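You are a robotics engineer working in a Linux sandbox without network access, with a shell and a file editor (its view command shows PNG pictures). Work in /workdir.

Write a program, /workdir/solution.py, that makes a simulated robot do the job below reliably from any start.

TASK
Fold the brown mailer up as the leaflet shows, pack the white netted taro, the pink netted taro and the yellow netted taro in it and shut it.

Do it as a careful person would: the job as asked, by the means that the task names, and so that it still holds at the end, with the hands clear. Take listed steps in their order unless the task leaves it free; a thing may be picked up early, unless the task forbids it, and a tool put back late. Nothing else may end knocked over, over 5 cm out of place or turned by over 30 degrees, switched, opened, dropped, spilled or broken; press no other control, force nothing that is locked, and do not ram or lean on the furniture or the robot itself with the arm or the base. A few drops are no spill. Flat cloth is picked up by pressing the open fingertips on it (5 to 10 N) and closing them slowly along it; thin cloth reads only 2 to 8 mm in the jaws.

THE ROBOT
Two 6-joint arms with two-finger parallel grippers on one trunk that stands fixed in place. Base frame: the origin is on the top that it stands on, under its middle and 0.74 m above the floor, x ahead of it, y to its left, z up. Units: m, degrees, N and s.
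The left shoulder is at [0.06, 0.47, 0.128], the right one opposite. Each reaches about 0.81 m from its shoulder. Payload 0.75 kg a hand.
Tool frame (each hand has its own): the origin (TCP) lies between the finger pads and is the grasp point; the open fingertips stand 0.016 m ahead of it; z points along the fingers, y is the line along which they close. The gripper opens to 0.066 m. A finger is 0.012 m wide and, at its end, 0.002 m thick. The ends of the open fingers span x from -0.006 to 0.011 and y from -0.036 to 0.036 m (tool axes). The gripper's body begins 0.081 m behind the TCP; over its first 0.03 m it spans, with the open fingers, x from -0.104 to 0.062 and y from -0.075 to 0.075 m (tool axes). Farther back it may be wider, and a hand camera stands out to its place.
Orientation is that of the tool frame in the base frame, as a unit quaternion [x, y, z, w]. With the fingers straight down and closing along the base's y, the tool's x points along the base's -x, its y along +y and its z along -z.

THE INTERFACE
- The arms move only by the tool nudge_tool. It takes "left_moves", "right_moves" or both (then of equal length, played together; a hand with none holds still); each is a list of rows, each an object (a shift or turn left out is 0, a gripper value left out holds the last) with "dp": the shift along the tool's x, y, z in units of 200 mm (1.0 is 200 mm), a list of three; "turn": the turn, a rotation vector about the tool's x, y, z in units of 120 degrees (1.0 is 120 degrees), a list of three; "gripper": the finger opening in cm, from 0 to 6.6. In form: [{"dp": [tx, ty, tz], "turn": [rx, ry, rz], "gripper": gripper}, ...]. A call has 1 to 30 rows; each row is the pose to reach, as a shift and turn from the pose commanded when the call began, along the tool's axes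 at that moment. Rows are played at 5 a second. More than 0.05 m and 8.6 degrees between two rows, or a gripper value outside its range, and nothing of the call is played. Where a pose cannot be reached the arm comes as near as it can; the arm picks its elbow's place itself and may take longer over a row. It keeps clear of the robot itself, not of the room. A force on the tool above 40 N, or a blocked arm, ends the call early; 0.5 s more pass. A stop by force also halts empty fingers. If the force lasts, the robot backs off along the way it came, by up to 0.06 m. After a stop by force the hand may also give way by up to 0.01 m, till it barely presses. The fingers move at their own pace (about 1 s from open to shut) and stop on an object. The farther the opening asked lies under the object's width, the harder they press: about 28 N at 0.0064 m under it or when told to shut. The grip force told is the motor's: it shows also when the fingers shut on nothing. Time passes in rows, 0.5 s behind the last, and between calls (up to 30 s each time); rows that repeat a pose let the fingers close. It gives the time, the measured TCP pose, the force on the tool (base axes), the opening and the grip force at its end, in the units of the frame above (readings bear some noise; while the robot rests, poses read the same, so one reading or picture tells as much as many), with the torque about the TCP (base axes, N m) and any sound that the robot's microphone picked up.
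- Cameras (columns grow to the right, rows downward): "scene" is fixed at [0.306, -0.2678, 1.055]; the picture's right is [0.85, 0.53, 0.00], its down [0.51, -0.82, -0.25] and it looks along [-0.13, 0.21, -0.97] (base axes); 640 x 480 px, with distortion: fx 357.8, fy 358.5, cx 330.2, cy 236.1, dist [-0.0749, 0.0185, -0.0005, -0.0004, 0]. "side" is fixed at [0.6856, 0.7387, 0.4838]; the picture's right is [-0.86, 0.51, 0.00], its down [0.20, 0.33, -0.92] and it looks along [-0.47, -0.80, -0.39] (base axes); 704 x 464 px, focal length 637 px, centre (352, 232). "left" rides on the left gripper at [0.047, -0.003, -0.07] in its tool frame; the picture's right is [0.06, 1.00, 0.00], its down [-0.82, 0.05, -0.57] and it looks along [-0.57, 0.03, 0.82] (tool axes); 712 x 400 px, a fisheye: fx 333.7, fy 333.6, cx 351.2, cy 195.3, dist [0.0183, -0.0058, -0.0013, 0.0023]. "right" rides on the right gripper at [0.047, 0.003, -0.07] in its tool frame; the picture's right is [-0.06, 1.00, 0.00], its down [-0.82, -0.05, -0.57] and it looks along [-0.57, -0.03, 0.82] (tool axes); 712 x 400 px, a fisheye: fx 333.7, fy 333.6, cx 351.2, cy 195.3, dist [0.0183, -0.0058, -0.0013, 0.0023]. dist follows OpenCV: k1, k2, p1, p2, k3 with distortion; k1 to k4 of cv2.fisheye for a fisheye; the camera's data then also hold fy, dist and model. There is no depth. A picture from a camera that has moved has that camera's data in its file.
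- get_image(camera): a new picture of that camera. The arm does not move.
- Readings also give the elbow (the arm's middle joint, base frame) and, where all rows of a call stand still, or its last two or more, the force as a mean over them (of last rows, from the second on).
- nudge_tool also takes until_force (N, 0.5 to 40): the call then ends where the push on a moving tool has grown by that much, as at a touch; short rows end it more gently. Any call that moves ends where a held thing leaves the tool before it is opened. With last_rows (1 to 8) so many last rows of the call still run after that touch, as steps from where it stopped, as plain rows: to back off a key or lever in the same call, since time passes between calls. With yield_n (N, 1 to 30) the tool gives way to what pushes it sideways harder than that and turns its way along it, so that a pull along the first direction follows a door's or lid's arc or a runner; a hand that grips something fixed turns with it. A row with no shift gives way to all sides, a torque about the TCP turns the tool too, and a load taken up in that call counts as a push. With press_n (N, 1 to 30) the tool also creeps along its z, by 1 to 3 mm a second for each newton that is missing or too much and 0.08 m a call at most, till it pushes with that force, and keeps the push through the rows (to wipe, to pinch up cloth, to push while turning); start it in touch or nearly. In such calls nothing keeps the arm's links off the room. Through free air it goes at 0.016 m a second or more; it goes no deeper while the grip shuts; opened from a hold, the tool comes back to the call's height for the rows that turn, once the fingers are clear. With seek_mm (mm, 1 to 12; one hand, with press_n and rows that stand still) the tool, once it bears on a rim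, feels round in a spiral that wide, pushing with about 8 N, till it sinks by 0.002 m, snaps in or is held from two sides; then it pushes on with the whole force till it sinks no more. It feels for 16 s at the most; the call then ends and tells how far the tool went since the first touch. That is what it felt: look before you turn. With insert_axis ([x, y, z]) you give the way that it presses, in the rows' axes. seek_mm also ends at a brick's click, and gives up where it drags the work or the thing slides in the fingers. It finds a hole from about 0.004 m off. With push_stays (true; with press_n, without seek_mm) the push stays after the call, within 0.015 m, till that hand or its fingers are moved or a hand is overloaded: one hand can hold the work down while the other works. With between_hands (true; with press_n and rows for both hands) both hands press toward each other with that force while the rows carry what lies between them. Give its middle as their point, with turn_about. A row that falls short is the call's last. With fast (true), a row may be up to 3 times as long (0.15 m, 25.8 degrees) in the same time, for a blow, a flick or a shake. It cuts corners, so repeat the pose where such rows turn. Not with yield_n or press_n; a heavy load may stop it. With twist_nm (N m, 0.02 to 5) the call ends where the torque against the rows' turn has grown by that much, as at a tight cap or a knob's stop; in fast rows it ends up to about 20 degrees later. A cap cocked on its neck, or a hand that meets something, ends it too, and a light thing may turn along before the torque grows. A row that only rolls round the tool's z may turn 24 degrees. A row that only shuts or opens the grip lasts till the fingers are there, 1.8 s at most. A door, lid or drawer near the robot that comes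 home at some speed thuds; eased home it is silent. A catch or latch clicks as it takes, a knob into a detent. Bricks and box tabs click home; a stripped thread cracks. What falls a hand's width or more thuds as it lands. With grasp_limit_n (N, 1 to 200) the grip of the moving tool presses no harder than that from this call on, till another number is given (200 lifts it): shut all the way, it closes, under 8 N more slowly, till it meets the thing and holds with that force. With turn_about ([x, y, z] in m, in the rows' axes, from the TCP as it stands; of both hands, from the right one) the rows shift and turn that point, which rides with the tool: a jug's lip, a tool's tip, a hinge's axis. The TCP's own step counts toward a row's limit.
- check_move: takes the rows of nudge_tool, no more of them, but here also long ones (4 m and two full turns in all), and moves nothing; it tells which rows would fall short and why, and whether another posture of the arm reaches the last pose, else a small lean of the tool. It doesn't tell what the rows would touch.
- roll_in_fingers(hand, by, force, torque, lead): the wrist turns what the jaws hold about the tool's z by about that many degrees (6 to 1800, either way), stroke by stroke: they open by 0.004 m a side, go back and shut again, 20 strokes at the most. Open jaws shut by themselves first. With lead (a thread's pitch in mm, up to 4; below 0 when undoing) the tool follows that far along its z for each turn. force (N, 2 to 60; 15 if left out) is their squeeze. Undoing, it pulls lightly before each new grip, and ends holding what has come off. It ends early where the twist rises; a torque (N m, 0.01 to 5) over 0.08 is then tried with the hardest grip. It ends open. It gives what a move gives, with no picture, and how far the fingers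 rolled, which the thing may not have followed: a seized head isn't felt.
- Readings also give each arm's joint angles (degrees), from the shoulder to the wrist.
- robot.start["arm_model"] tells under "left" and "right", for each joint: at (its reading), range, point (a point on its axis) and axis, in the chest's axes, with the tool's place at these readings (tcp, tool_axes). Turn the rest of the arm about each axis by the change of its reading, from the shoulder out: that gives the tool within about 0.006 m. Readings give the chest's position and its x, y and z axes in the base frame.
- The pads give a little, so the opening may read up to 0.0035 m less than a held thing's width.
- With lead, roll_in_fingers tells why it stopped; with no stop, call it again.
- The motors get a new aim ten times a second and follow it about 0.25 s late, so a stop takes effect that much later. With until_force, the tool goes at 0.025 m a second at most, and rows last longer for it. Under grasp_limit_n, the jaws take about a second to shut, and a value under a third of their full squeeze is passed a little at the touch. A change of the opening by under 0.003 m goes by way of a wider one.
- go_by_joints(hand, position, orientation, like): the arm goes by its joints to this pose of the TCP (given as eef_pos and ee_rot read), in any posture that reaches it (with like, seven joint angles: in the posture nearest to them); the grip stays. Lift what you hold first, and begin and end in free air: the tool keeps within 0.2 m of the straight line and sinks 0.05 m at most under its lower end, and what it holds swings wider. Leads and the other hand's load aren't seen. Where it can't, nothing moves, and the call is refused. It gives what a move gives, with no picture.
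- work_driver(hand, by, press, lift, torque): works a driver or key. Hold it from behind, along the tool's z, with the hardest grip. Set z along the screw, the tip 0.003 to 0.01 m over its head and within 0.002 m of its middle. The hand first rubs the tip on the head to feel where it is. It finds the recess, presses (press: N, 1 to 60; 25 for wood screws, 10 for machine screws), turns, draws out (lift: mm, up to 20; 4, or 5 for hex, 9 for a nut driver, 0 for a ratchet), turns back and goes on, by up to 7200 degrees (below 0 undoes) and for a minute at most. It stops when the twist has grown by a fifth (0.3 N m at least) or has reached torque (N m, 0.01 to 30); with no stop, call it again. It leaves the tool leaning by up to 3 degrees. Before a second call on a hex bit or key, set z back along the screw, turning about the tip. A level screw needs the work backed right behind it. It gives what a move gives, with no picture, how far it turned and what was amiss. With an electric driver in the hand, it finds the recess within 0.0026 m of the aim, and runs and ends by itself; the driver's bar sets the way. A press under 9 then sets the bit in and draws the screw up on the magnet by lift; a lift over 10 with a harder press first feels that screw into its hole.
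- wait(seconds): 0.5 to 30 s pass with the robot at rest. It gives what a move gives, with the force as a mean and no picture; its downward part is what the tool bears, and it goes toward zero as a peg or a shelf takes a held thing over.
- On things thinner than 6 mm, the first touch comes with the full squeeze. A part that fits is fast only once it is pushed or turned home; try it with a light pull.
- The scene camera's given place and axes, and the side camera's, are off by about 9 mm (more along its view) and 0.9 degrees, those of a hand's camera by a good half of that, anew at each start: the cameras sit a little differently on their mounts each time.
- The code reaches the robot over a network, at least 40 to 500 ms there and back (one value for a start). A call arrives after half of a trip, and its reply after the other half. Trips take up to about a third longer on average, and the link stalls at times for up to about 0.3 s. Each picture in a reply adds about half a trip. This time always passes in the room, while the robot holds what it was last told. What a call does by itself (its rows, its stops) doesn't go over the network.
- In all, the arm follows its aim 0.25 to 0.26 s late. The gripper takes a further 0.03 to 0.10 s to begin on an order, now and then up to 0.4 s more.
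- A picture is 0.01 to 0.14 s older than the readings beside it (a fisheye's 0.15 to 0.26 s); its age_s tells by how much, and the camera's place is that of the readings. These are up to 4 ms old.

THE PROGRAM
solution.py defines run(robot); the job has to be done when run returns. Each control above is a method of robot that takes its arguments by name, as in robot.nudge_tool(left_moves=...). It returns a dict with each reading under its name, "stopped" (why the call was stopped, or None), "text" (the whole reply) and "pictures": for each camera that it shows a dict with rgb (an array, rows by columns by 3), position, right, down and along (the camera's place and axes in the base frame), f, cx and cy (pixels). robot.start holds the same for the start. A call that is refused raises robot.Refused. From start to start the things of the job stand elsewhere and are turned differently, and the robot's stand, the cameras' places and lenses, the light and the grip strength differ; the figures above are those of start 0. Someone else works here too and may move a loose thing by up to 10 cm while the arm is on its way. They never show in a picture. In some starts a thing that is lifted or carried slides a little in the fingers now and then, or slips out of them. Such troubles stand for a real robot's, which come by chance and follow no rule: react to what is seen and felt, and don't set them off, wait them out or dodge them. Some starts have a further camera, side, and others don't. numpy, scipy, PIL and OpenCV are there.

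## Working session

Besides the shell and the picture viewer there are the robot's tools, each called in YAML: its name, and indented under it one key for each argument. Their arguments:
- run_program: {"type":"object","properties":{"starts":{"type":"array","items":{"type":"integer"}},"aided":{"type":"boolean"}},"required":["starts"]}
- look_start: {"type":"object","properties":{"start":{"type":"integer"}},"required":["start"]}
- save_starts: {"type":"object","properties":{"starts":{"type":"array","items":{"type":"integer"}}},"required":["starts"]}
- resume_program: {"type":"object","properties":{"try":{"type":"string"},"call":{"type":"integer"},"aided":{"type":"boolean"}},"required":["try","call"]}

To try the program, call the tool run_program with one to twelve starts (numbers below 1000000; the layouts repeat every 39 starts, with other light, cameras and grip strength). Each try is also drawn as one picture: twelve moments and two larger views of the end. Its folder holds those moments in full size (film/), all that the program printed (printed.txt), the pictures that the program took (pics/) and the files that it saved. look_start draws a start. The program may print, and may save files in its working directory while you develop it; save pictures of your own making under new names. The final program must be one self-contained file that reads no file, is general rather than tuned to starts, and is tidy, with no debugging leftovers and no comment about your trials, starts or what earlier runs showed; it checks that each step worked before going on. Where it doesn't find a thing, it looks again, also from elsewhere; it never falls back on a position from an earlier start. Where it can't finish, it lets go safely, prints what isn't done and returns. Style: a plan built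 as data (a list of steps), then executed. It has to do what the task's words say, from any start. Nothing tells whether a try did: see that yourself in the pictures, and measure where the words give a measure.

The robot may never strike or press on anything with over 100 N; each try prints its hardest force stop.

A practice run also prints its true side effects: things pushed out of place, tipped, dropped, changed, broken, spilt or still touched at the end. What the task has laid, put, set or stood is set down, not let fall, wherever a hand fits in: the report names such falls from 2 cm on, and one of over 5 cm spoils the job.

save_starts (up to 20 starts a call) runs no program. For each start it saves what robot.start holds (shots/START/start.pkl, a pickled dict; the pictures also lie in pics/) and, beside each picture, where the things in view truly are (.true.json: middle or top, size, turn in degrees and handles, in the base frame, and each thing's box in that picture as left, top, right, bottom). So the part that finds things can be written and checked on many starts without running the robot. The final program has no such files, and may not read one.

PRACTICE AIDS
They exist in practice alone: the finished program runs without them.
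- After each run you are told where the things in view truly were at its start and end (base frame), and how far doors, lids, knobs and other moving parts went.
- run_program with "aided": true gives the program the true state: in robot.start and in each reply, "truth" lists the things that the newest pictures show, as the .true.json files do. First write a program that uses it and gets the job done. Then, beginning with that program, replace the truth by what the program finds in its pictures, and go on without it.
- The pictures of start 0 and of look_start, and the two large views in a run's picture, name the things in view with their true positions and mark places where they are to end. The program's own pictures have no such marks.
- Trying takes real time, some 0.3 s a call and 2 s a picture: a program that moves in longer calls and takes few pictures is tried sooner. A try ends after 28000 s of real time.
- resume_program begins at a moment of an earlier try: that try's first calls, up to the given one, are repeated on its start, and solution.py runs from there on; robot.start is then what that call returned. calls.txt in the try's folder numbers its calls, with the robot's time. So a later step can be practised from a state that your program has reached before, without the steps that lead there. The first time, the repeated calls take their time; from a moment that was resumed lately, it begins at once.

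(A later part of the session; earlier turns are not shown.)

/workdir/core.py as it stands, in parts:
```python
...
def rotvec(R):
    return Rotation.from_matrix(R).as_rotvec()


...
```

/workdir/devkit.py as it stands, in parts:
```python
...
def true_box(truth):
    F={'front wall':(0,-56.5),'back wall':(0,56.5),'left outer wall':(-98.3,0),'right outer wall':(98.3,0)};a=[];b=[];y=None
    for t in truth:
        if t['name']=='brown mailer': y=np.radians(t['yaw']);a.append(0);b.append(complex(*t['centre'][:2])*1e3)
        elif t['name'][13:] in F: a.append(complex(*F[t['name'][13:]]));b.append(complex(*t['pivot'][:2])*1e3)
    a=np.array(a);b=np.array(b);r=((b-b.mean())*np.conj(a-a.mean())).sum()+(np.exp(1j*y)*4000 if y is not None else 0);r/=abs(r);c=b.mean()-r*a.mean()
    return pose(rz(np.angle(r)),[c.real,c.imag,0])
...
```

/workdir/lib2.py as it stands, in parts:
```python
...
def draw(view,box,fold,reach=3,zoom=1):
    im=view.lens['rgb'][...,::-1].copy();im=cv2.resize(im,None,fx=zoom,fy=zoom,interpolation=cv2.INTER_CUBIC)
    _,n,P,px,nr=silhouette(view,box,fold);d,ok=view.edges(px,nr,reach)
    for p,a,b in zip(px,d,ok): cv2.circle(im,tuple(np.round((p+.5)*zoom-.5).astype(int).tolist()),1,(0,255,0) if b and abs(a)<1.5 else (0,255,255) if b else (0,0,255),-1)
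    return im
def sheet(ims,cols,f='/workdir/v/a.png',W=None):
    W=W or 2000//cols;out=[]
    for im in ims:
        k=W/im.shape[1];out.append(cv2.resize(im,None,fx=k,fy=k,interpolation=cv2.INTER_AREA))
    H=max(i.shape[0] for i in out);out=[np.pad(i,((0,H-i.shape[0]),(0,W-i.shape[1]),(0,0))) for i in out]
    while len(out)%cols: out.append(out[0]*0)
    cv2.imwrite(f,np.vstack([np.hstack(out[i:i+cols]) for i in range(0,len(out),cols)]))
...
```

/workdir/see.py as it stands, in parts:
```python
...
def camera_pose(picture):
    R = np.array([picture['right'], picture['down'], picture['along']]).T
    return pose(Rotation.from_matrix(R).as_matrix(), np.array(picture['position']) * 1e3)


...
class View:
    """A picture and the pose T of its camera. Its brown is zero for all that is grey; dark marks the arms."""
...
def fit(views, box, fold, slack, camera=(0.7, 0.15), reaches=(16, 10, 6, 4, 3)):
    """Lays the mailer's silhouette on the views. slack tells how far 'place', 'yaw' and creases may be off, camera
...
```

```bash
cd /workdir; cat steps.py; cat devkit.py lib2.py t2.py e16.py
```

```text
# ---------------------------------------------------------------- the steps

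def wall_turn(sign, angle):
    """Takes a pose laid out at the upright front (-1) or back (+1) wall to the wall's angle."""
    return about((0, 56.5 * sign, 1.5), (sign, 0, 0), angle - 90)


def span(a, b, step=5):
    return np.linspace(a, b, max(1, int(np.ceil(abs(b - a) / step))) + 1)[1:]


class Job:
    def __init__(self, robot, arms):
        self.robot, self.arms = robot, arms
        self.box, self.fold = None, {}

    def at(self, hand, T):
        """A tool pose laid out for the left hand at the mailer, for this hand in the base frame."""
        return self.box @ mirrored(T, SIDE[hand])

    def home(self, hand):
        return fingers((300, 330 * SIDE[hand], 200), 90)

    def park(self, *hands):
        for hand in hands:
            self.arms.enter(hand, [self.home(hand)])

    def drag(self, goal):
        arms = self.arms
        tip = lambda z: fingers((130, 0, z), 90, 0, 10)
        for hand in HANDS:
            arms.enter(hand, [self.at(hand, tip(120)), self.at(hand, tip(0))])
        arms.go({h: [(self.at(h, tip(14)), 8)] for h in HANDS})
        arms.settle(*HANDS)
        for hand in HANDS:
            arms[hand].pressing = True
        arms.go({h: [self.at(h, tip(-1))] for h in HANDS}, step=5)
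        turn, start = wrap(yaw_of(goal) - yaw_of(self.box)), self.box
        path = [pose(rz(np.radians(turn * k)) @ start[:3, :3], start[:3, 3] + (goal - start)[:3, 3] * k)
                for k in span(0, 1, 0.25)]
        arms.go({h: [B @ mirrored(tip(-1), SIDE[h]) for B in path] for h in HANDS}, step=10, turn=3)
        self.box = goal
        arms.go({h: [shift(*(arms[h].aim - arms[h].true())[:2, 3], 0) @ arms[h].aim] for h in HANDS}, step=4)
        for hand in HANDS:
            arms[hand].pressing = False
        arms.go({h: [shift(0, 0, 15) @ arms[h].true(), self.at(h, tip(120))] for h in HANDS})

    def pinch(self, hand, T):
        self.arms.go({hand: [T]})
        self.arms.settle(hand)
        self.arms.go({hand: [(None, 8)]})
        self.arms.go({hand: [(None, 0)]})

    def let_go(self, hand, back=70, opening=40):
        self.arms.go({hand: [(None, opening)]})
        self.arms.go({hand: [self.arms[hand].aim @ shift(0, 0, -back)]})

    def front_grip(self, hand, angle=88, u=40, swing=-35, height=42):
        return self.at(hand, wall_turn(-1, angle) @ fingers((u, -56.5, height), -90, 0, swing))

    def hold_front(self, hand):
        grip = self.front_grip(hand)
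        self.arms.enter(hand, [grip @ shift(0, 0, -90), grip])
        self.arms.go({hand: [(grip @ shift(0, 0, -50), 40)]})
        self.pinch(hand, grip)

    def hold_lid(self, hand, lean, to=93):
        def grip(angle):
            return self.at(hand, wall_turn(1, angle) @ fingers((35, 56.5, 160), -90, 0, -12))
        self.arms.enter(hand, [grip(lean) @ shift(0, 0, -95), grip(lean), grip(to)])
        self.arms.go({hand: [(None, OPEN)]})
        self.pinch(hand, grip(lean))
        self.arms.go({hand: [grip(a) for a in span(lean, to)]}, turn=3)

    def fold_ear(self, hand, sign):
        arms = self.arms

        def tip(angle, gap=3.5, radius=42):
            ear = about((95, 56.5 * sign, 0), (0, 0, -sign), angle)
            return self.at(hand, fingers(apply(ear, (95 + radius, (56.5 + gap) * sign, 27)), -96 - 6 * sign, 0, -55))
        first = tip(0, 26, 38)
        way = [shift(0, 0, 60) @ first @ shift(0, 0, -50), first @ shift(0, 0, -25), first]
        push = [tip(a) for a in span(-10, 140, 10)]
        arms.enter(hand, way + push)
        arms.go({hand: [(way[1], 0), first]})
        arms.settle(hand)
        arms.go({hand: push}, step=8)
        self.robot.wait(seconds=10)
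        arms.go({hand: [tip(a) for a in span(140, 70, 10)] + [tip(70) @ shift(0, 0, -60)]}, step=12)

    def roll_side(self, hand):
        arms, holder = self.arms, OTHER[hand]

        def tip(point, slope, opening=0):
            return self.at(hand, fingers((point[0], -16, point[1]), 0, slope - 90, 0, -opening / 2)), opening
        rise = [tip(flap_point(a, 10, 10, 38), np.interp(a, (20, 60), (40, 50)), np.interp(a, (45, 90), (0, OPEN)))
                for a in span(5, 90, 5)]
        down = []
        for a in span(20, 180, 8):
            top = np.interp(a, (20, 100, 150, 175), (10, 85, 85, 72))
            point = flap_point(90, top, a - top, np.interp(a, (20, 105, 145), (38, 42, 54)))
            slope = np.interp(a, (20, 60, 100, 150), (50, 46, 58, 90))
            down.append(tip(point, slope, min(OPEN, (np.interp(a, (130, 170), (104, 101.5)) - point[0]) / sind(slope))))
        way = [tip((255, 90), 40), tip((255, 20), 40), tip((208, 20), 40)]
        arms.enter(hand, [T for T, _ in way + rise + down])
        held = arms[holder].aim
        arms.go({holder: [self.box @ about((-98 * SIDE[hand], 0, 0), (0, -SIDE[hand], 0), 9) @ inv(self.box) @ held]}, turn=2)
        arms.go({hand: way[:2]})
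        arms.settle(hand)
        arms.go({hand: way[2:]}, step=8)
        arms.go({holder: [held], hand: rise[:1]}, turn=2, step=8)
        arms.go({hand: rise[1:] + down}, step=8)
        self.trace('rolled', hand)
        arms.go({hand: [(None, 0)]}, grasp_limit_n=15)
        self.trace('squeezed', hand)
        arms.go({hand: [(None, 30)]}, grasp_limit_n=200)
        arms.go({hand: [shift(0, 0, 66) @ arms[hand].aim, shift(0, 70 * SIDE[hand], 90) @ arms[hand].aim]})

    def seat(self, hand):
        arms = self.arms

        def tip(z):
            return self.at(hand, fingers((91.5, -20, z), -25, 0, 0))
        arms.enter(hand, [tip(110), tip(60)])
        arms.go({hand: [(tip(74), 0)]})
        arms.settle(hand)
        arms[hand].pressing = True
        for z in (65, 62.5, 60):
            arms.go({hand: [tip(z)]}, step=2)
            self.trace(f'seat{z}', hand)
        self.robot.wait(seconds=8)
        arms.go({hand: [tip(72)]}, step=4)
        arms[hand].pressing = False
        arms.go({hand: [tip(110)]})

    def pack(self, hand, taro, u, v):
        arms = self.arms
        arms.go({hand: [(None, OPEN)]})
        for swing in (22, 30, 40):
            grip = taro_grip(taro @ flat(0, 0, -90), swing)
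            toward = shoulder(hand) - grip[:3, 3]
            if arms.allows(hand, [shift(0, 0, 110) @ grip, shift(*toward[:2] * 18 / np.linalg.norm(toward[:2]), 0) @ grip]):
                break
        goal = taro_grip(self.box @ shift(u, v, 3), 25, 9 * np.sign(u))
        beside = taro_grip(self.box @ shift(235 * SIDE[hand], -15, 15), 25)
        near = shift(0, -95 * SIDE[hand], 0) @ beside
        carry = [shift(0, 0, 15) @ grip, beside, near, shift(0, 0, 65) @ near, shift(0, 0, 77) @ goal, shift(0, 0, 8) @ goal]
        arms.enter(hand, [shift(0, 0, 110) @ grip, grip] + carry)
        arms.go({hand: [(shift(0, 0, 45) @ grip, OPEN), grip]})
        arms.settle(hand)
        arms.go({hand: [(None, 0)]}, grasp_limit_n=15)
        arms.reply = self.robot.wait(seconds=1.5)
        self.trace(f'gripped {swing}', hand)
        width = arms.opening(hand)
        arms.go({hand: carry}, step=20, carrying=True)
        arms.settle(hand)
        arms.go({hand: [goal]}, step=4)
        self.trace('down', hand)
        arms.go({hand: [(None, width + 8)]}, grasp_limit_n=200)
        arms.go({hand: [goal @ shift(0, 0, -80), shift(0, 0, 90) @ beside]}, step=15)

    def fold_wing(self, hand):
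        arms = self.arms

        def tip(angle, gap=3.5):
            radius = np.interp(angle, (0, 50, 100, 150), (42, 54, 46, 42))
            point = apply(about((87, 56.5, 0), (0, 0, -1), angle), (87 + radius, 56.5 + gap, 130))
            return self.at(hand, fingers(point, 90 - np.interp(angle, (60, 150), (0, 25)), 0, 65))
        first = tip(0, 22)
        push = [tip(a) for a in span(-10, 152, 10)]
        arms.enter(hand, [first @ shift(0, 0, -60), first] + push)
        arms.go({hand: [(first, 0)]})
        arms.settle(hand)
        arms.go({hand: push[:7]}, step=4)
        self.trace('wing60', *HANDS)
        arms.go({hand: push[7:]}, step=6)
        self.robot.wait(seconds=12)
        self.trace('wing', *HANDS)
        arms.go({hand: [tip(a) for a in span(152, 80, 10)] + [tip(80) @ shift(0, 0, -60)]}, step=12)
        self.fold['wing', SIDE[hand]] = 90

    def bend_tuck(self, hand):
        arms = self.arms

        def grip(angle):
            return self.at(hand, about((0, 56.5, 175), (1, 0, 0), angle) @ fingers((30, 56.5, 190), -90, 0, -30))
        arms.enter(hand, [grip(0) @ shift(0, 0, -70)] + [grip(a) for a in span(-20, 100, 20)])
        arms.go({hand: [(None, 50)]})
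        self.pinch(hand, grip(0))
        arms.go({hand: [grip(a) for a in span(0, 100)]})
        self.trace('tuck', hand)
        arms.go({hand: [grip(a) for a in span(100, 55)]})
        self.fold['tuck'] = 55
        self.let_go(hand)

    def shut(self, hand):
        arms = self.arms

        def straddle(lid, tuck, gap=0, behind=0):
            P = panel_poses({'back': 90, 'lid': lid, 'tuck': tuck})
            front, rear = apply(P['tuck'], (-35, 230 + 36, -gap)), apply(P['lid'], (-35, 119.7 + 76, -behind))
            line = front - rear
            tilt = np.degrees(np.arctan2(line[2], -line[1]))
            opening = min(OPEN, np.linalg.norm(line))
            return self.at(hand, fingers(front, -90, tilt, -15, opening / 2)), opening
        way = [straddle(0, 50, 8, 26), straddle(10, 65, 0, 22), straddle(20, 75, 0, 15), straddle(30, 82, 0, 7), straddle(40, 88)]
        bend = [straddle(42, 100), straddle(44, 110), straddle(46, 116), straddle(54, 116)]
        enter = [straddle(61, 115), straddle(67, 112)]

        def press(lid, tilt):
            point = apply(panel_poses({'back': 90, 'lid': lid})['lid'], (-35, 119.7 + 80, 0))
            return self.at(hand, fingers(point, -90, tilt, -15, -OPEN / 2)), OPEN
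        down = [press(69, -15), press(76, 0), press(84, 6), press(90, 8), press(93, 8)]
        arms.enter(hand, [way[0][0] @ shift(0, 0, -50)] + [T for T, _ in way + bend + enter + down])
        arms.go({hand: [(None, way[0][1]), way[0]]})
        arms.settle(hand)
        arms.go({hand: way[1:]}, step=5, turn=3)
        self.fold.update(lid=40, tuck=88)
        self.trace('over', hand)
        holder = OTHER[hand]
        stop = self.at(holder, fingers((42, 58, 40), 115, 0, 50, -2))
        away = [shift(-12, 0, 0) @ stop, shift(-12, 0, 0) @ stop @ shift(0, 0, -150)]
        arms.enter(holder, away[::-1] + [stop])
        arms.go({holder: [(away[0], 0)]})
        arms.go({holder: [stop]}, step=4)
        arms.settle(holder)
        self.trace('stop', holder)
        for k, w in enumerate(bend + enter):
            arms.go({hand: [w]}, step=5, turn=3)
            arms.settle(hand, within=1.5)
            self.trace(f'shut{k}', hand)
        self.robot.get_image(camera='side')
        arms[hand].pressing = True
        for k, w in enumerate(down):
            arms.go({hand: [w]}, step=5, turn=3)
            self.trace(f'down{k}', hand)
            self.robot.get_image(camera='side')
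        self.robot.wait(seconds=15)
        self.fold.update(lid=90, tuck=90)
        self.trace('held', hand)
        arms.go({holder: away})
        arms[hand].pressing = False
        arms.go({hand: [shift(0, 0, 70) @ arms[hand].aim]}, step=10)


def flap_point(outer, top, inner, along):
    """(u, z) of a point on the outside of the inner wall, for the angles of the side flap's three creases."""
    point = np.array([98.3, 1.5])
    for length, angle in ((62.9, outer), (7, outer + top), (along, outer + top + inner)):
        point = point + length * np.array([cosd(angle), sind(angle)])
    return point + 1.5 * np.array([sind(angle), -cosd(angle)])


def taro_grip(spot, swing, lean=0):
    """The tool pose round a taro that lies along the v of a frame on the table."""
    return spot @ fingers((0, 0, 17), 0, lean, swing) @ shift(0, 0, 8)

# ================================================================ development aids
import pickle, base64, time
SH={'right front ear':'RFe','left front ear':'LFe','right back ear':'RBe','left back ear':'LBe','front wall':'F','back wall':'B','lid':'lid','right outer wall':'Ro','left outer wall':'Lo','right wall top':'Rt','left wall top':'Lt','right inner wall':'Ri','left inner wall':'Li','right lid wing':'Rw','left lid wing':'Lw','tuck flap':'tuck'}
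class Counted:
    def __init__(s,r,n=0): s.r=r;s.n=n;s.start=r.start;s.Refused=r.Refused;s.truth=r.start.get('truth');s.last=r.start;s.prev={}
    def __getattr__(s,k):
        f=getattr(s.r,k)
        def g(**kw):
            s.n+=1;o=f(**kw);s.last=o
            if o.get('truth'): s.truth=o['truth']
            for l in o.get('text','').splitlines():
                if re.search('click|sound|hear|microph|thud|crack',l): print('   #%d'%s.n,l[:150])
            return o
        return g
def true_box(truth):
    F={'front wall':(0,-56.5),'back wall':(0,56.5),'left outer wall':(-98.3,0),'right outer wall':(98.3,0)};a=[];b=[];y=None
    for t in truth:
        if t['name']=='brown mailer': y=np.radians(t['yaw']);a.append(0);b.append(complex(*t['centre'][:2])*1e3)
        elif t['name'][13:] in F: a.append(complex(*F[t['name'][13:]]));b.append(complex(*t['pivot'][:2])*1e3)
    a=np.array(a);b=np.array(b);r=((b-b.mean())*np.conj(a-a.mean())).sum()+(np.exp(1j*y)*4000 if y is not None else 0);r/=abs(r);c=b.mean()-r*a.mean()
    return pose(rz(np.angle(r)),[c.real,c.imag,0])
def show(tag,A,B=None,hs=(),across=0,edge=2.7,all=False):
    o=[];R=A.robot
    for t in R.truth or []:
        n=t['name'];k=SH.get(n[13:],n[13:])
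        if n=='brown mailer': k='box';v=f"[{t['centre'][0]*1e3:.0f} {t['centre'][1]*1e3:.0f} {t['centre'][2]*1e3:.0f} y{t['yaw']:.0f} t{t['tilt']}]";ch=R.prev.get(k)!=v
        elif 'now' in t: v=t['now'];ch=abs(v-R.prev.get(k,0))>0.7 or (all and abs(v)>0.7)
        else: continue
        if ch or (all and k=='box'): R.prev[k]=v;o.append(f'{k}={v}')
    o.sort(key=lambda a:(a[:3]!='box',a))
    for h in hs:
        P=[edge,across,16];tip=apply(inv(B)@A[h].true(),P);aim=apply(inv(B)@A[h].aim,P);f=lambda v,d=0:'('+' '.join(f'{x:.{d}f}' for x in v)+')'
        o.append(f'| {h[0]} {f(tip)} e{f(tip-aim,1)} F{f(B[:3,:3].T@A.force(h))} g{A.opening(h):.0f}')
    print(f"[{tag} #{R.n}]",' '.join(o))
def mark(name,A,**more):
    R=A.robot
    pickle.dump(dict(n=R.n,arm={h:A[h].__dict__ for h in HANDS},reply={k:v for k,v in A.reply.items() if k!='pictures'},more=more),open(f'mark_{name}.pkl','wb'))
def resume(robot):
    S=pickle.loads(base64.b64decode(STATE));R=Counted(robot,S['n']);A=Arms(R)
    for h in HANDS: A[h].__dict__.update(S['arm'][h])
    return R,A,S['more']
DQ6={'left':np.radians([-0.59,-0.01,0.19,1.11,-0.77,1.03]),'right':np.radians([1.99,-0.03,0.43,-2.92,-3.15,0])}
DRY=False
def qs(hand,poses):
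    import sys
    q=None
    for T,_ in [(poses[0],0)]+rows(poses[0],0,poses,20,4):
        q=inverse(hand,T,q)
        if q is None or any(np.allclose(T,P,atol=1e-6) for P in poses): print('  qs',np.round(T[:3,3]),None if q is None else np.round(np.degrees(q)),file=sys.stderr)
def loc(J,R,A):
    if not DRY:
        R.get_image(camera='scene');J.box=true_box(R.truth)
def _trace(J,tag,*hs,**k):
    J.robot.get_image(camera='scene');show(tag,J.arms,J.box,hs,**k)
Job.trace=_trace
Job.last=None
_init=Job.__init__
def _init2(J,*a): _init(J,*a);Job.last=J
Job.__init__=_init2
FOLDED={'front':87,'back':90,**{(n,s):90 for n in('front ear','back ear','outer','top','inner') for s in(1,-1)}}
def true_taros(truth): return {t['name'].split()[0]:flat(t['centre'][0]*1e3,t['centre'][1]*1e3,t['yaw']) for t in truth if t['name'].endswith('netted taro') and 'goal' not in t['name']}
import pickle,glob,json,time
for _p in ('core.py','model.py','see.py','steps.py','devkit.py'): exec(compile(open('/workdir/'+_p).read(),_p,'exec'))
from dev import truth,start
np.set_printoptions(precision=2,suppress=True,linewidth=200)
def draw(view,box,fold,reach=3,zoom=1):
    im=view.lens['rgb'][...,::-1].copy();im=cv2.resize(im,None,fx=zoom,fy=zoom,interpolation=cv2.INTER_CUBIC)
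    _,n,P,px,nr=silhouette(view,box,fold);d,ok=view.edges(px,nr,reach)
    for p,a,b in zip(px,d,ok): cv2.circle(im,tuple(np.round((p+.5)*zoom-.5).astype(int).tolist()),1,(0,255,0) if b and abs(a)<1.5 else (0,255,255) if b else (0,0,255),-1)
    return im
def sheet(ims,cols,f='/workdir/v/a.png',W=None):
    W=W or 2000//cols;out=[]
    for im in ims:
        k=W/im.shape[1];out.append(cv2.resize(im,None,fx=k,fy=k,interpolation=cv2.INTER_AREA))
    H=max(i.shape[0] for i in out);out=[np.pad(i,((0,H-i.shape[0]),(0,W-i.shape[1]),(0,0))) for i in out]
    while len(out)%cols: out.append(out[0]*0)
    cv2.imwrite(f,np.vstack([np.hstack(out[i:i+cols]) for i in range(0,len(out),cols)]))
def xyw(T): return np.r_[T[:2,3],yaw_of(T)]
from lib2 import *
import sys
res={}
for f in sorted(glob.glob('runs/041_*/cal.pkl')):
    n=int(f.split('start')[1].split('/')[0]);D=pickle.load(open(f,'rb'));t=time.time()
    v=View(D[0][2],camera_pose(D[0][2]));s,B=find_blank(v);B,_,sh,_=fit([v],B,{},dict(place=20,yaw=5),camera=(9,0.9),reaches=(6,4,3))
    shots=[(c,q[c],p) for c,q,p,tr,k in D[1:]];off,B2,m=calibrate(shots,B)
    T=true_box([t for t in {t['name']:t for d in D for t in d[3]}.values()])
    print(n,round(s,2),'blank err',xyw(B2)-xyw(T),len(m),np.round([m.get(k,-1) for k in range(len(shots))],1),round(time.time()-t))
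    for h in HANDS: print('    ',np.degrees(off[h][0]),off[h][1])
    res[n]=(off,B2)
    if n==int(sys.argv[1]): sheet([draw(View(s[2],hand_camera(*s,*off[s[0]])),B2,{}) for s in shots[:9]],3)
pickle.dump(res,open('cal41.pkl','wb'));print(D[1][4])
SURVEY = [((190, 210, 200), 30, 20, 10), ((290, 180, 90), -30, -40, -10), ((280, 0, 100), -30, 0, -50),
          ((250, 110, 140), -20, 20, 20), ((160, 30, 220), 120, 40, 60), ((190, -30, 130), 160, 10, 0),
          ((270, 10, 160), 180, -30, 70), ((280, 250, 150), 160, -10, 60)]
FLIP=np.diag([1.,-1,1,1])
def sided_(h,T): return T if h=='left' else FLIP@T@FLIP
def run(robot):
    R=Counted(robot);A=Arms(R);J=Job(R,A);out=[]
    home=lambda h:sided_(h,fingers((255,340,190),0,0,-35))
    def shot(c):
        r=R.get_image(camera=c)
        if not DRY: out.append((c,{h:A[h].read.copy() for h in HANDS},r['pictures'][c],r['truth'],[k for k in r]))
    for h in HANDS: A.jump(h,inverse(h,home(h)))
    shot('scene')
    for h in HANDS:
        shot(h)
        for a in SURVEY:
            try: A.jump(h,inverse(h,sided_(h,fingers(*a))))
            except R.Refused as e: print(h,a,e);continue
            if A.reply['stopped']: print(h,a,A.reply['stopped'])
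            shot(h)
        A.jump(h,inverse(h,home(h)))
    pickle.dump(out,open('cal.pkl','wb'))
```

```bash
cd /workdir; for f in e4.py e9.py e10.py e13.py mk.py dry.py; do echo "#### $f"; cat $f; done
```

```text
#### e4.py
def run(robot):
    R=Counted(robot);A=Arms(R);J=Job(R,A);J.box=true_box(R.truth)
    for h in HANDS:
        A[h].offset=DQ6[h];A.jump(h,inverse(h,J.home(h)))
    R.get_image(camera='scene')
    J.drag(flat(305,0,90));show('drag',A,J.box,HANDS);J.box=true_box(R.truth) if not DRY else J.box
    J.park(*HANDS);mark('dragged',A)
    a,b='right','left'
    W=lambda t:J.at(a,wall_turn(-1,t)@fingers((80,-56.5,42),-90,0,-53))
    W0=shift(0,0,-10)@W(20)
    way=[shift(0,0,100)@W(60)@shift(0,0,-60),W0@shift(0,0,-75),W0]
    A.enter(a,way+[W(t) for t in span(20,137,20)])
    A.go({a:[(way[1],50),W0]});A.settle(a)
    A.go({a:[(W(20),16)]},step=3);A.go({a:[(None,0)]});show('shut',A,J.box,[a])
    A.go({a:[W(t) for t in span(20,136)]});R.wait(seconds=12);show('held',A,J.box,[a])
    A.go({a:[W(t) for t in span(136,80)]});show('back',A,J.box,[a]);mark('front',A,box=J.box)
    roll=J.box@about((-98,0,0),(0,-1,0),7)@inv(J.box)
    A.go({a:[roll@W(80)]},turn=2);show('roll',A,J.box,[a],all=True)
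    for t in R.truth:
        if 'handles' in t: print(t['name'][13:],np.round(apply(inv(J.box),np.array(t['handles'][0])*1e3)),end='; ')
    print()
    E=lambda wall,ear,s=15,low=0:J.at(b,wall_turn(1,wall)@about((95,56.5,0),(0,0,-1),ear)@fingers((95+s,56.5-low,44.5),-90,0,-62))
    E0=E(0,45,15,33)
    to=lambda u,z:shift(*(J.box[:3,:3]@(u-105.6,0,z-12)))@E0
    qs(b,[shift(0,0,70)@E(10,10)@shift(0,0,-70),to(170,30),to(170,7),to(136,7),E(0,45),E(60,0),E(100,0),E(136,0)]);A.enter(b,[shift(0,0,70)@E(10,10)@shift(0,0,-70),to(170,30),to(170,7),to(136,7),E(0,45),E(60,0),E(100,0),E(136,0)])
    A.go({b:[(to(170,30),66),to(165,8)]});A.settle(b);A.go({b:[to(136,8)]},step=10);show('under',A,J.box,[b],33,all=True)
    R.get_image(camera='left')
    A.go({a:[W(80)]},turn=2);show('down',A)
    A.go({b:[to(128,16),E0]},step=6);show('raised',A,J.box,[b],33)
    A.go({b:[(E(0,45),8)]},step=5);A.go({b:[(None,0)]});show('pinched',A,J.box,[b])
    R.get_image(camera='side');R.get_image(camera='scene')
    A.go({a:[(None,50)]});A.go({a:[W(80)@shift(0,0,-90)]});J.park(a);show('free',A);mark('ear',A,box=J.box)
    for w0,w1 in ((0,30),(30,60),(60,90),(90,136)):
        A.go({b:[E(t,max(0,45-t*0.75)) for t in span(w0,w1)]});show(f'w{w1}',A,J.box,[b])
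    R.wait(seconds=12);R.get_image(camera='side');R.get_image(camera='scene')
    A.go({b:[E(t,0) for t in span(136,80)]});A.go({b:[(None,40)]});A.go({b:[E(80,0)@shift(0,0,-70)]});J.park(b);show('done',A,all=True)
    mark('walls',A,box=J.box)
#### e9.py
def run(robot):
    R,A,more=resume(robot);J=Job(R,A);J.box=more['box']
    a,b='right','left'
    W=lambda t,u=80,s=-53,h=42:J.at(a,wall_turn(-1,t)@fingers((u,-56.5,h),-90,0,s))
    H=lambda t:W(t,40,-8,44)
    A.go({a:[(None,30)]});A.go({a:[W(80)@shift(0,0,-50)]});A.enter(a,[H(80)@shift(0,0,-50),H(80),H(120),H(152)]);A.go({a:[H(80)]});A.settle(a);A.go({a:[(None,8)]});A.go({a:[(None,0)]})
    A.go({a:[H(t) for t in span(80,135)]});R.get_image(camera='scene');show('135',A,J.box,[a]);A[a].pressing=True
    for t in (140,145,149):
        A.go({a:[H(t)]},turn=2);R.get_image(camera='scene');show(f'{t}',A,J.box,[a])
    R.wait(seconds=15);R.get_image(camera='side');show('held',A,J.box,[a]);A.go({a:[H(135)]});A[a].pressing=False
    A.go({a:[H(t) for t in span(135,88)]});mark('front',A,box=J.box);A.go({a:[(None,40)]});R.wait(seconds=2);R.get_image(camera='scene');show('rest',A)
    R.wait(seconds=30);R.get_image(camera='scene');show('rest',A,all=True)
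#### e10.py
def run(robot):
    R,A,more=resume(robot);J=Job(R,A);J.box=more['box']
    a,b='right','left'
    W=lambda t:J.at(a,wall_turn(-1,t)@fingers((40,-56.5,44),-90,0,-8))
    J.box=flat(345,0,90);A.go({a:[W(88)]},step=10)
    roll=lambda d:J.box@about((-98,0,0),(0,-1,0),d)@inv(J.box)
    A.go({a:[roll(8)@W(88)]},turn=2);R.get_image(camera='scene');show('roll',A,J.box,[a])
    print([(t['name'][13:],np.round(apply(inv(J.box),np.array(t['handles'][0])*1e3))) for t in R.truth if 'back ear' in t['name']])
    E=lambda wall,ear,s=10,low=0:J.at(b,wall_turn(1,wall)@about((95,56.5,0),(0,0,-1),ear)@fingers((95+s,56.5-low,44.5),-90,0,-62))
    E0=E(0,45,15,33)
    to=lambda u,z:shift(*(J.box[:3,:3]@(u-105.6,0,z-12)))@E0
    back=shift(-90,0,0)
    bend=lambda t:np.interp(t,(0,60,105,150),(45,0,0,-35))
    A.enter(b,[shift(0,0,70)@E(10,10)@shift(0,0,-70),to(170,30),to(170,7),to(136,7),E(0,45),E(60,0)]+[back@E(t,bend(t)) for t in span(60,158,20)])
    A.go({b:[(to(170,30),66),to(165,10)]});A.settle(b);A.go({b:[to(136,10)]},step=10)
    A.go({a:[W(88)]},turn=2)
    A.go({b:[to(128,16),E(0,45,10,33)]},step=6)
    A.go({b:[(E(0,45),8)]},step=5);A.go({b:[(None,0)]});show('pinched',A,J.box,[b])
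    A.go({b:[E(t,bend(t)) for t in span(0,70)]})
    J.box=flat(255,0,90);A.go({a:[W(88)],b:[E(70,0)]},step=10)
    A.go({a:[(None,40)]});A.go({a:[W(88)@shift(0,0,-60)]});J.park(a);mark('b70',A,box=J.box)
    A.go({b:[E(t,bend(t)) for t in span(70,135)]});R.get_image(camera='scene');show('135',A,J.box,[b]);A[b].pressing=True
    for t in (142,149,156):
        A.go({b:[E(t,bend(t))]},turn=2);R.get_image(camera='scene');show(f'{t}',A,J.box,[b])
    R.wait(seconds=15);R.get_image(camera='side');show('held',A,J.box,[b]);A.go({b:[E(t,bend(t)) for t in span(156,135)]});A[b].pressing=False
    A.go({b:[E(t,bend(t)) for t in span(135,88)]});A.go({b:[(None,40)]});A.go({b:[E(88,0)@shift(0,0,-70)]});J.park(b)
    loc(J,R,A);show('walls',A,all=True);mark('walls',A,box=J.box)
#### e13.py
def run(robot):
    R,A,more=resume(robot);J=Job(R,A);J.box=more['box'];J.fold=dict(FOLDED)
    R.get_image(camera='scene');taros=true_taros(R.truth if not DRY else robot.truth0)
    for n,h,u,v in (('white','right',-45,-6),('yellow','left',45,-6),('pink','right',0,19)):
        J.pack(h,taros[n],u,v);J.park(h);loc(J,R,A);print({k:np.round([*(inv(J.box)@T)[:2,3],yaw_of(inv(J.box)@T)]) for k,T in true_taros(R.truth).items()})
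    mark('packed',A,box=J.box)
    for a,b in (('left','right'),('right','left')):
        J.hold_lid(a,91,88);loc(J,R,A);J.fold_wing(b);J.park(b);J.let_go(a,95);J.park(a);loc(J,R,A);show('wing',A)
    mark('wings',A,box=J.box)
    J.bend_tuck('right');J.park('right');loc(J,R,A);show('bent',A);mark('bent',A,box=J.box)
    J.shut('right');J.park(*HANDS);loc(J,R,A);show('shut',A,all=True);R.wait(seconds=30);loc(J,R,A);show('later',A)
#### mk.py
"""mk.py exp.py [RUN MARK [START]]: builds solution.py, embedding a saved state"""
import sys,glob,base64,pickle,os,subprocess
parts=[p for p in ('core.py','model.py','see.py','steps.py','devkit.py') if os.path.exists(p)]
src=''.join(open(p).read() for p in parts);n='6'
if len(sys.argv)>3:
    run=sorted(glob.glob(f'runs/{int(sys.argv[2]):03d}_start'+(sys.argv[4] if len(sys.argv)>4 else '*')))[0];b=open(f'{run}/mark_{sys.argv[3]}.pkl','rb').read()
    src+=f"STATE={base64.b64encode(b)!r}\n";print('resume',run.split('/')[1],'call',pickle.loads(b)['n'])
open('solution.py','w').write(src+open(sys.argv[1]).read())
#### dry.py
"""dry run of solution.py on a kinematic mock: catches joint limits, table and hand-hand clearance"""
import base64,sys,pickle,numpy as np,runpy,io,contextlib,os
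from dev import truth,start
import lib1 as L
def cloud(g):
    P=[]
    def box(x,y,z,n=3):
        for a in np.linspace(*x,n):
            for b in np.linspace(*y,n):
                for c in np.linspace(*z,n): P.append((a,b,c))
    box((-104,-61),(-21,21),(-125,-85),3)   # housing
    box((-61,-25),(-21,21),(-115,-90),2)
    box((-22,28),(-max(68,42+g/2),max(68,42+g/2)),(-112,-81),5)
    box((35,62),(-16,16),(-90,-66),3)       # camera
    box((-25,25),(-30,30),(-200,-112),4)
    for s in(-1,1):
        for z in np.linspace(0,-80,9):
            k=(16-z)/70
            for x in(-2.3-11*min(k,1),7.7+20*min(k,1)):
                for t in(0,2+22*k): P.append((x,s*(g/2+t),z))
    return np.array(P)
import cv2,functools
@functools.lru_cache(None)
def _dense():
    P=[]
    for x,y,z in (((-104,-61),(-21,21),(-125,-85)),((-61,-25),(-21,21),(-115,-90)),((-14,18),(-75,75),(-112,-81)),((35,62),(-16,16),(-90,-66)),((-25,25),(-30,30),(-260,-112))):
        P.append(np.stack(np.meshgrid(*[np.linspace(a,b,int((b-a)/9)+2) for a,b in (x,y,z)]),-1).reshape(-1,3))
    return np.vstack(P)
def dense(g): return _dense()
class Mock:
    class Refused(Exception): pass
    def __init__(s,n,rep=None,dq=None):
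        s.start=dict(rep or start(n));s.start.setdefault('truth',list(truth(n).values()));s.last=dict(s.start);s.n=0;s.dq=dq
        s.q={h:L.joints(h,s.start) for h in L.HANDS};s.g={h:s.start[h+'_opening']*1e3 for h in L.HANDS};s.t=s.start['clock']
        s.T={h:L.fk(h,s.q[h]) for h in L.HANDS}
        for h in L.HANDS: s.T[h][:3,3]=np.array(s.start[h+'_eef_pos'])*1e3
    def rep(s):
        r=dict(s.last);r['stopped']=None;r['clock']=round(s.t,1)
        for h in L.HANDS:
            q=s.q[h].copy()
            if h=='left': q[[0,3,5]]*=-1
            q[2]+=np.pi/2;q=np.degrees(q);r[h+'_joint angles']=[q[0],q[1],0,*q[2:]];r[h+'_eef_pos']=list(s.T[h][:3,3]/1e3);r[h+'_opening']=s.g[h]/1e3
        return r
    def nudge_tool(s,left_moves=None,right_moves=None,**kw):
        s.n+=1;M={h:m for h,m in(('left',left_moves),('right',right_moves)) if m};T0=dict(s.T);worst=1e9;low=1e9;hits=set()
        for i in range(len(next(iter(M.values())))):
            for h,m in M.items():
                r=m[i];T=T0[h]@L.pose(L.spin(np.radians(np.array(r.get('turn',[0,0,0]))*120)),np.array(r.get('dp',[0,0,0]))*200)
                D=L.inv(s.T[h])@T
                if not kw.get('fast') and(np.linalg.norm(D[:3,3])>50 or np.degrees(np.linalg.norm(L.rotvec(D[:3,:3])))>(24 if abs(D[2,2])>0.99999 else 8.6)): print('!! row too long',s.n,i,h,file=sys.stderr)
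                s.T[h]=T;q=L.ik(h,T,s.q[h])
                if np.abs(q-s.q[h]).max()>0.5: print('!! joint jump',s.n,i,h,np.round(np.degrees(q)),file=sys.stderr)
                s.q[h]=q;s.g[h]=r.get('gripper',s.g[h]/10)*10
            C={h:L.app(L.fk(h,s.q[h]+(s.dq[h] if s.dq else 0)),cloud(s.g[h])) for h in L.HANDS}
            worst=min(worst,np.sqrt(((C['left'][:,None]-C['right'][None])**2).sum(-1).min()))
            for h in M: low=min(low,C[h][:-72,2].min())
            J=G['Job'].last
            if J is not None and J.box is not None:
                PP=G['panel_poses'](J.fold)
                for h in M:
                    D=L.app(L.fk(h,s.q[h]+(s.dq[h] if s.dq else 0)),dense(s.g[h]))
                    for name,T in PP.items():
                        P=L.app(L.inv(J.box@T),D);o=np.array(G['PANELS'][name][3],np.float32);m=(np.abs(P[:,2]-1.5)<6)&(P[:,0]>o[:,0].min())&(P[:,0]<o[:,0].max())&(P[:,1]>o[:,1].min())&(P[:,1]<o[:,1].max())
                        if any(cv2.pointPolygonTest(o,(float(p[0]),float(p[1])),False)>=0 for p in P[m]): hits.add((h,name))
            s.t+=.2
        s.t+=.6
        if worst<18 or low<10: print(f'!! call {s.n}: hands {worst:.0f} mm apart, body {low:.0f} mm over table',file=sys.stderr)
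        if hits: print(f'!! call {s.n}: body meets',hits,file=sys.stderr)
        if V: print(s.n,{h:np.round(np.degrees(s.q[h])).astype(int).tolist() for h in M},round(worst),round(low),file=sys.stderr)
        return s.rep()
    def go_by_joints(s,hand,position,orientation,like):
        s.n+=1;s.T[hand]=L.pose(L.Rotation.from_quat(orientation).as_matrix(),np.array(position)*1e3);s.q[hand]=L.ik(hand,s.T[hand],L.joints(hand,{hand+'_joint angles':like}));print('jump',hand,np.round(np.degrees(s.q[hand])),file=sys.stderr) if V else 0;s.t+=3;return s.rep()
    def check_move(s,**k): s.n+=1;return dict(s.rep(),text='every row is in reach')
    def wait(s,seconds): s.n+=1;s.t+=seconds;return s.rep()
    def get_image(s,camera): s.n+=1;return s.rep()
V='-v' in sys.argv
if __name__=='__main__':
    n=int(sys.argv[1]) if len(sys.argv)>1 and sys.argv[1].isdigit() else 6
    src=open('/workdir/solution.py').read();os.makedirs('/tmp/dry',exist_ok=True);os.chdir('/tmp/dry')
    G={};exec(compile(src,'solution.py','exec'),G);G['DRY']=True
    S=pickle.loads(base64.b64decode(G['STATE'])) if 'STATE' in G else None
    m=Mock(n,S and S['reply'],L.dq6() if n==6 else None)
    if S:
        m.n=S['n']
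        for h in L.HANDS: m.q[h]=S['arm'][h]['sent'];m.T[h]=L.fk(h,m.q[h]);S['arm'][h]['read']=m.q[h];S['arm'][h]['sag']=np.zeros(6)
        G['STATE']=base64.b64encode(pickle.dumps(S))
    m.truth0=list(truth(n).values())
    G['Arm'].play=lambda s,q:np.zeros(6)
    with contextlib.redirect_stdout(io.StringIO() if '-p' not in sys.argv else sys.stdout): G['run'](m)
    print('dry ok',m.n,'calls',round(m.t),'s')
```

```bash
cd /workdir; cat > t3.py <<'E'
from lib2 import *
import sys
n=int(sys.argv[1]);D=pickle.load(open(f'runs/041_start{n}/cal.pkl','rb'))
T=true_box([t for t in {t['name']:t for d in D for t in d[3]}.values()])
ims=[]
for k in map(int,sys.argv[2:]):
    c,q,p,tr,keys=D[k]
    v=View(p,camera_pose(p));T0=v.T.copy()
    _,_,sh,cov=fit([v],T,{},{},(15,3),(40,28,18,10,6,4,3))
    print(k,c,p.get('age_s'),round(sh,2),(v.T-T0)[:3,3],np.degrees(rotvec(v.T[:3,:3]@T0[:3,:3].T)),np.sqrt(np.diag(cov)[3:]))
    ims.append(draw(v,T,{},zoom=1.4))
print({k:v for k,v in p.items() if k!='rgb'})
sheet(ims,2)
E
OMP_NUM_THREADS=1 python t3.py 29 1 2 3 4 5 6
```

```text
1 left 0.185 0.9 [ 7.9  -0.53 -3.26] [-1.77  0.92  0.25] [1.87 0.68 0.86 0.1  0.17 0.17]
2 left 0.18 0.84 [11.07 10.33  1.11] [-0.49  2.58  0.53] [0.87 0.78 0.31 0.12 0.13 0.05]
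3 left 0.201 0.83 [ 3.71  1.44 -4.39] [-0.68  1.59  0.79] [0.51 0.82 1.03 0.1  0.15 0.09]
4 left 0.193 0.87 [ 6.59 -0.44  0.81] [-0.95  1.54  0.54] [0.63 2.39 1.77 0.17 0.33 0.41]
5 left 0.205 0.76 [ 5.35  3.27 -0.26] [-0.19  1.27  1.36] [3.68 1.88 2.05 0.45 0.7  0.36]
6 left 0.183 0.84 [1.21 4.88 7.73] [-0.55  1.3  -0.14] [1.15 1.17 0.9  0.15 0.22 0.12]
{'position': array([0.23, 0.01, 0.27]), 'right': array([-0.39,  0.61,  0.69]), 'down': array([ 0.63,  0.72, -0.28]), 'along': array([-0.67,  0.33, -0.66]), 'f': 333.7, 'cx': 351.2, 'cy': 195.3, 'fy': 333.6, 'dist': array([ 0.02, -0.01, -0.  ,  0.  ]), 'model': 'fisheye', 'age_s': 0.183}
```

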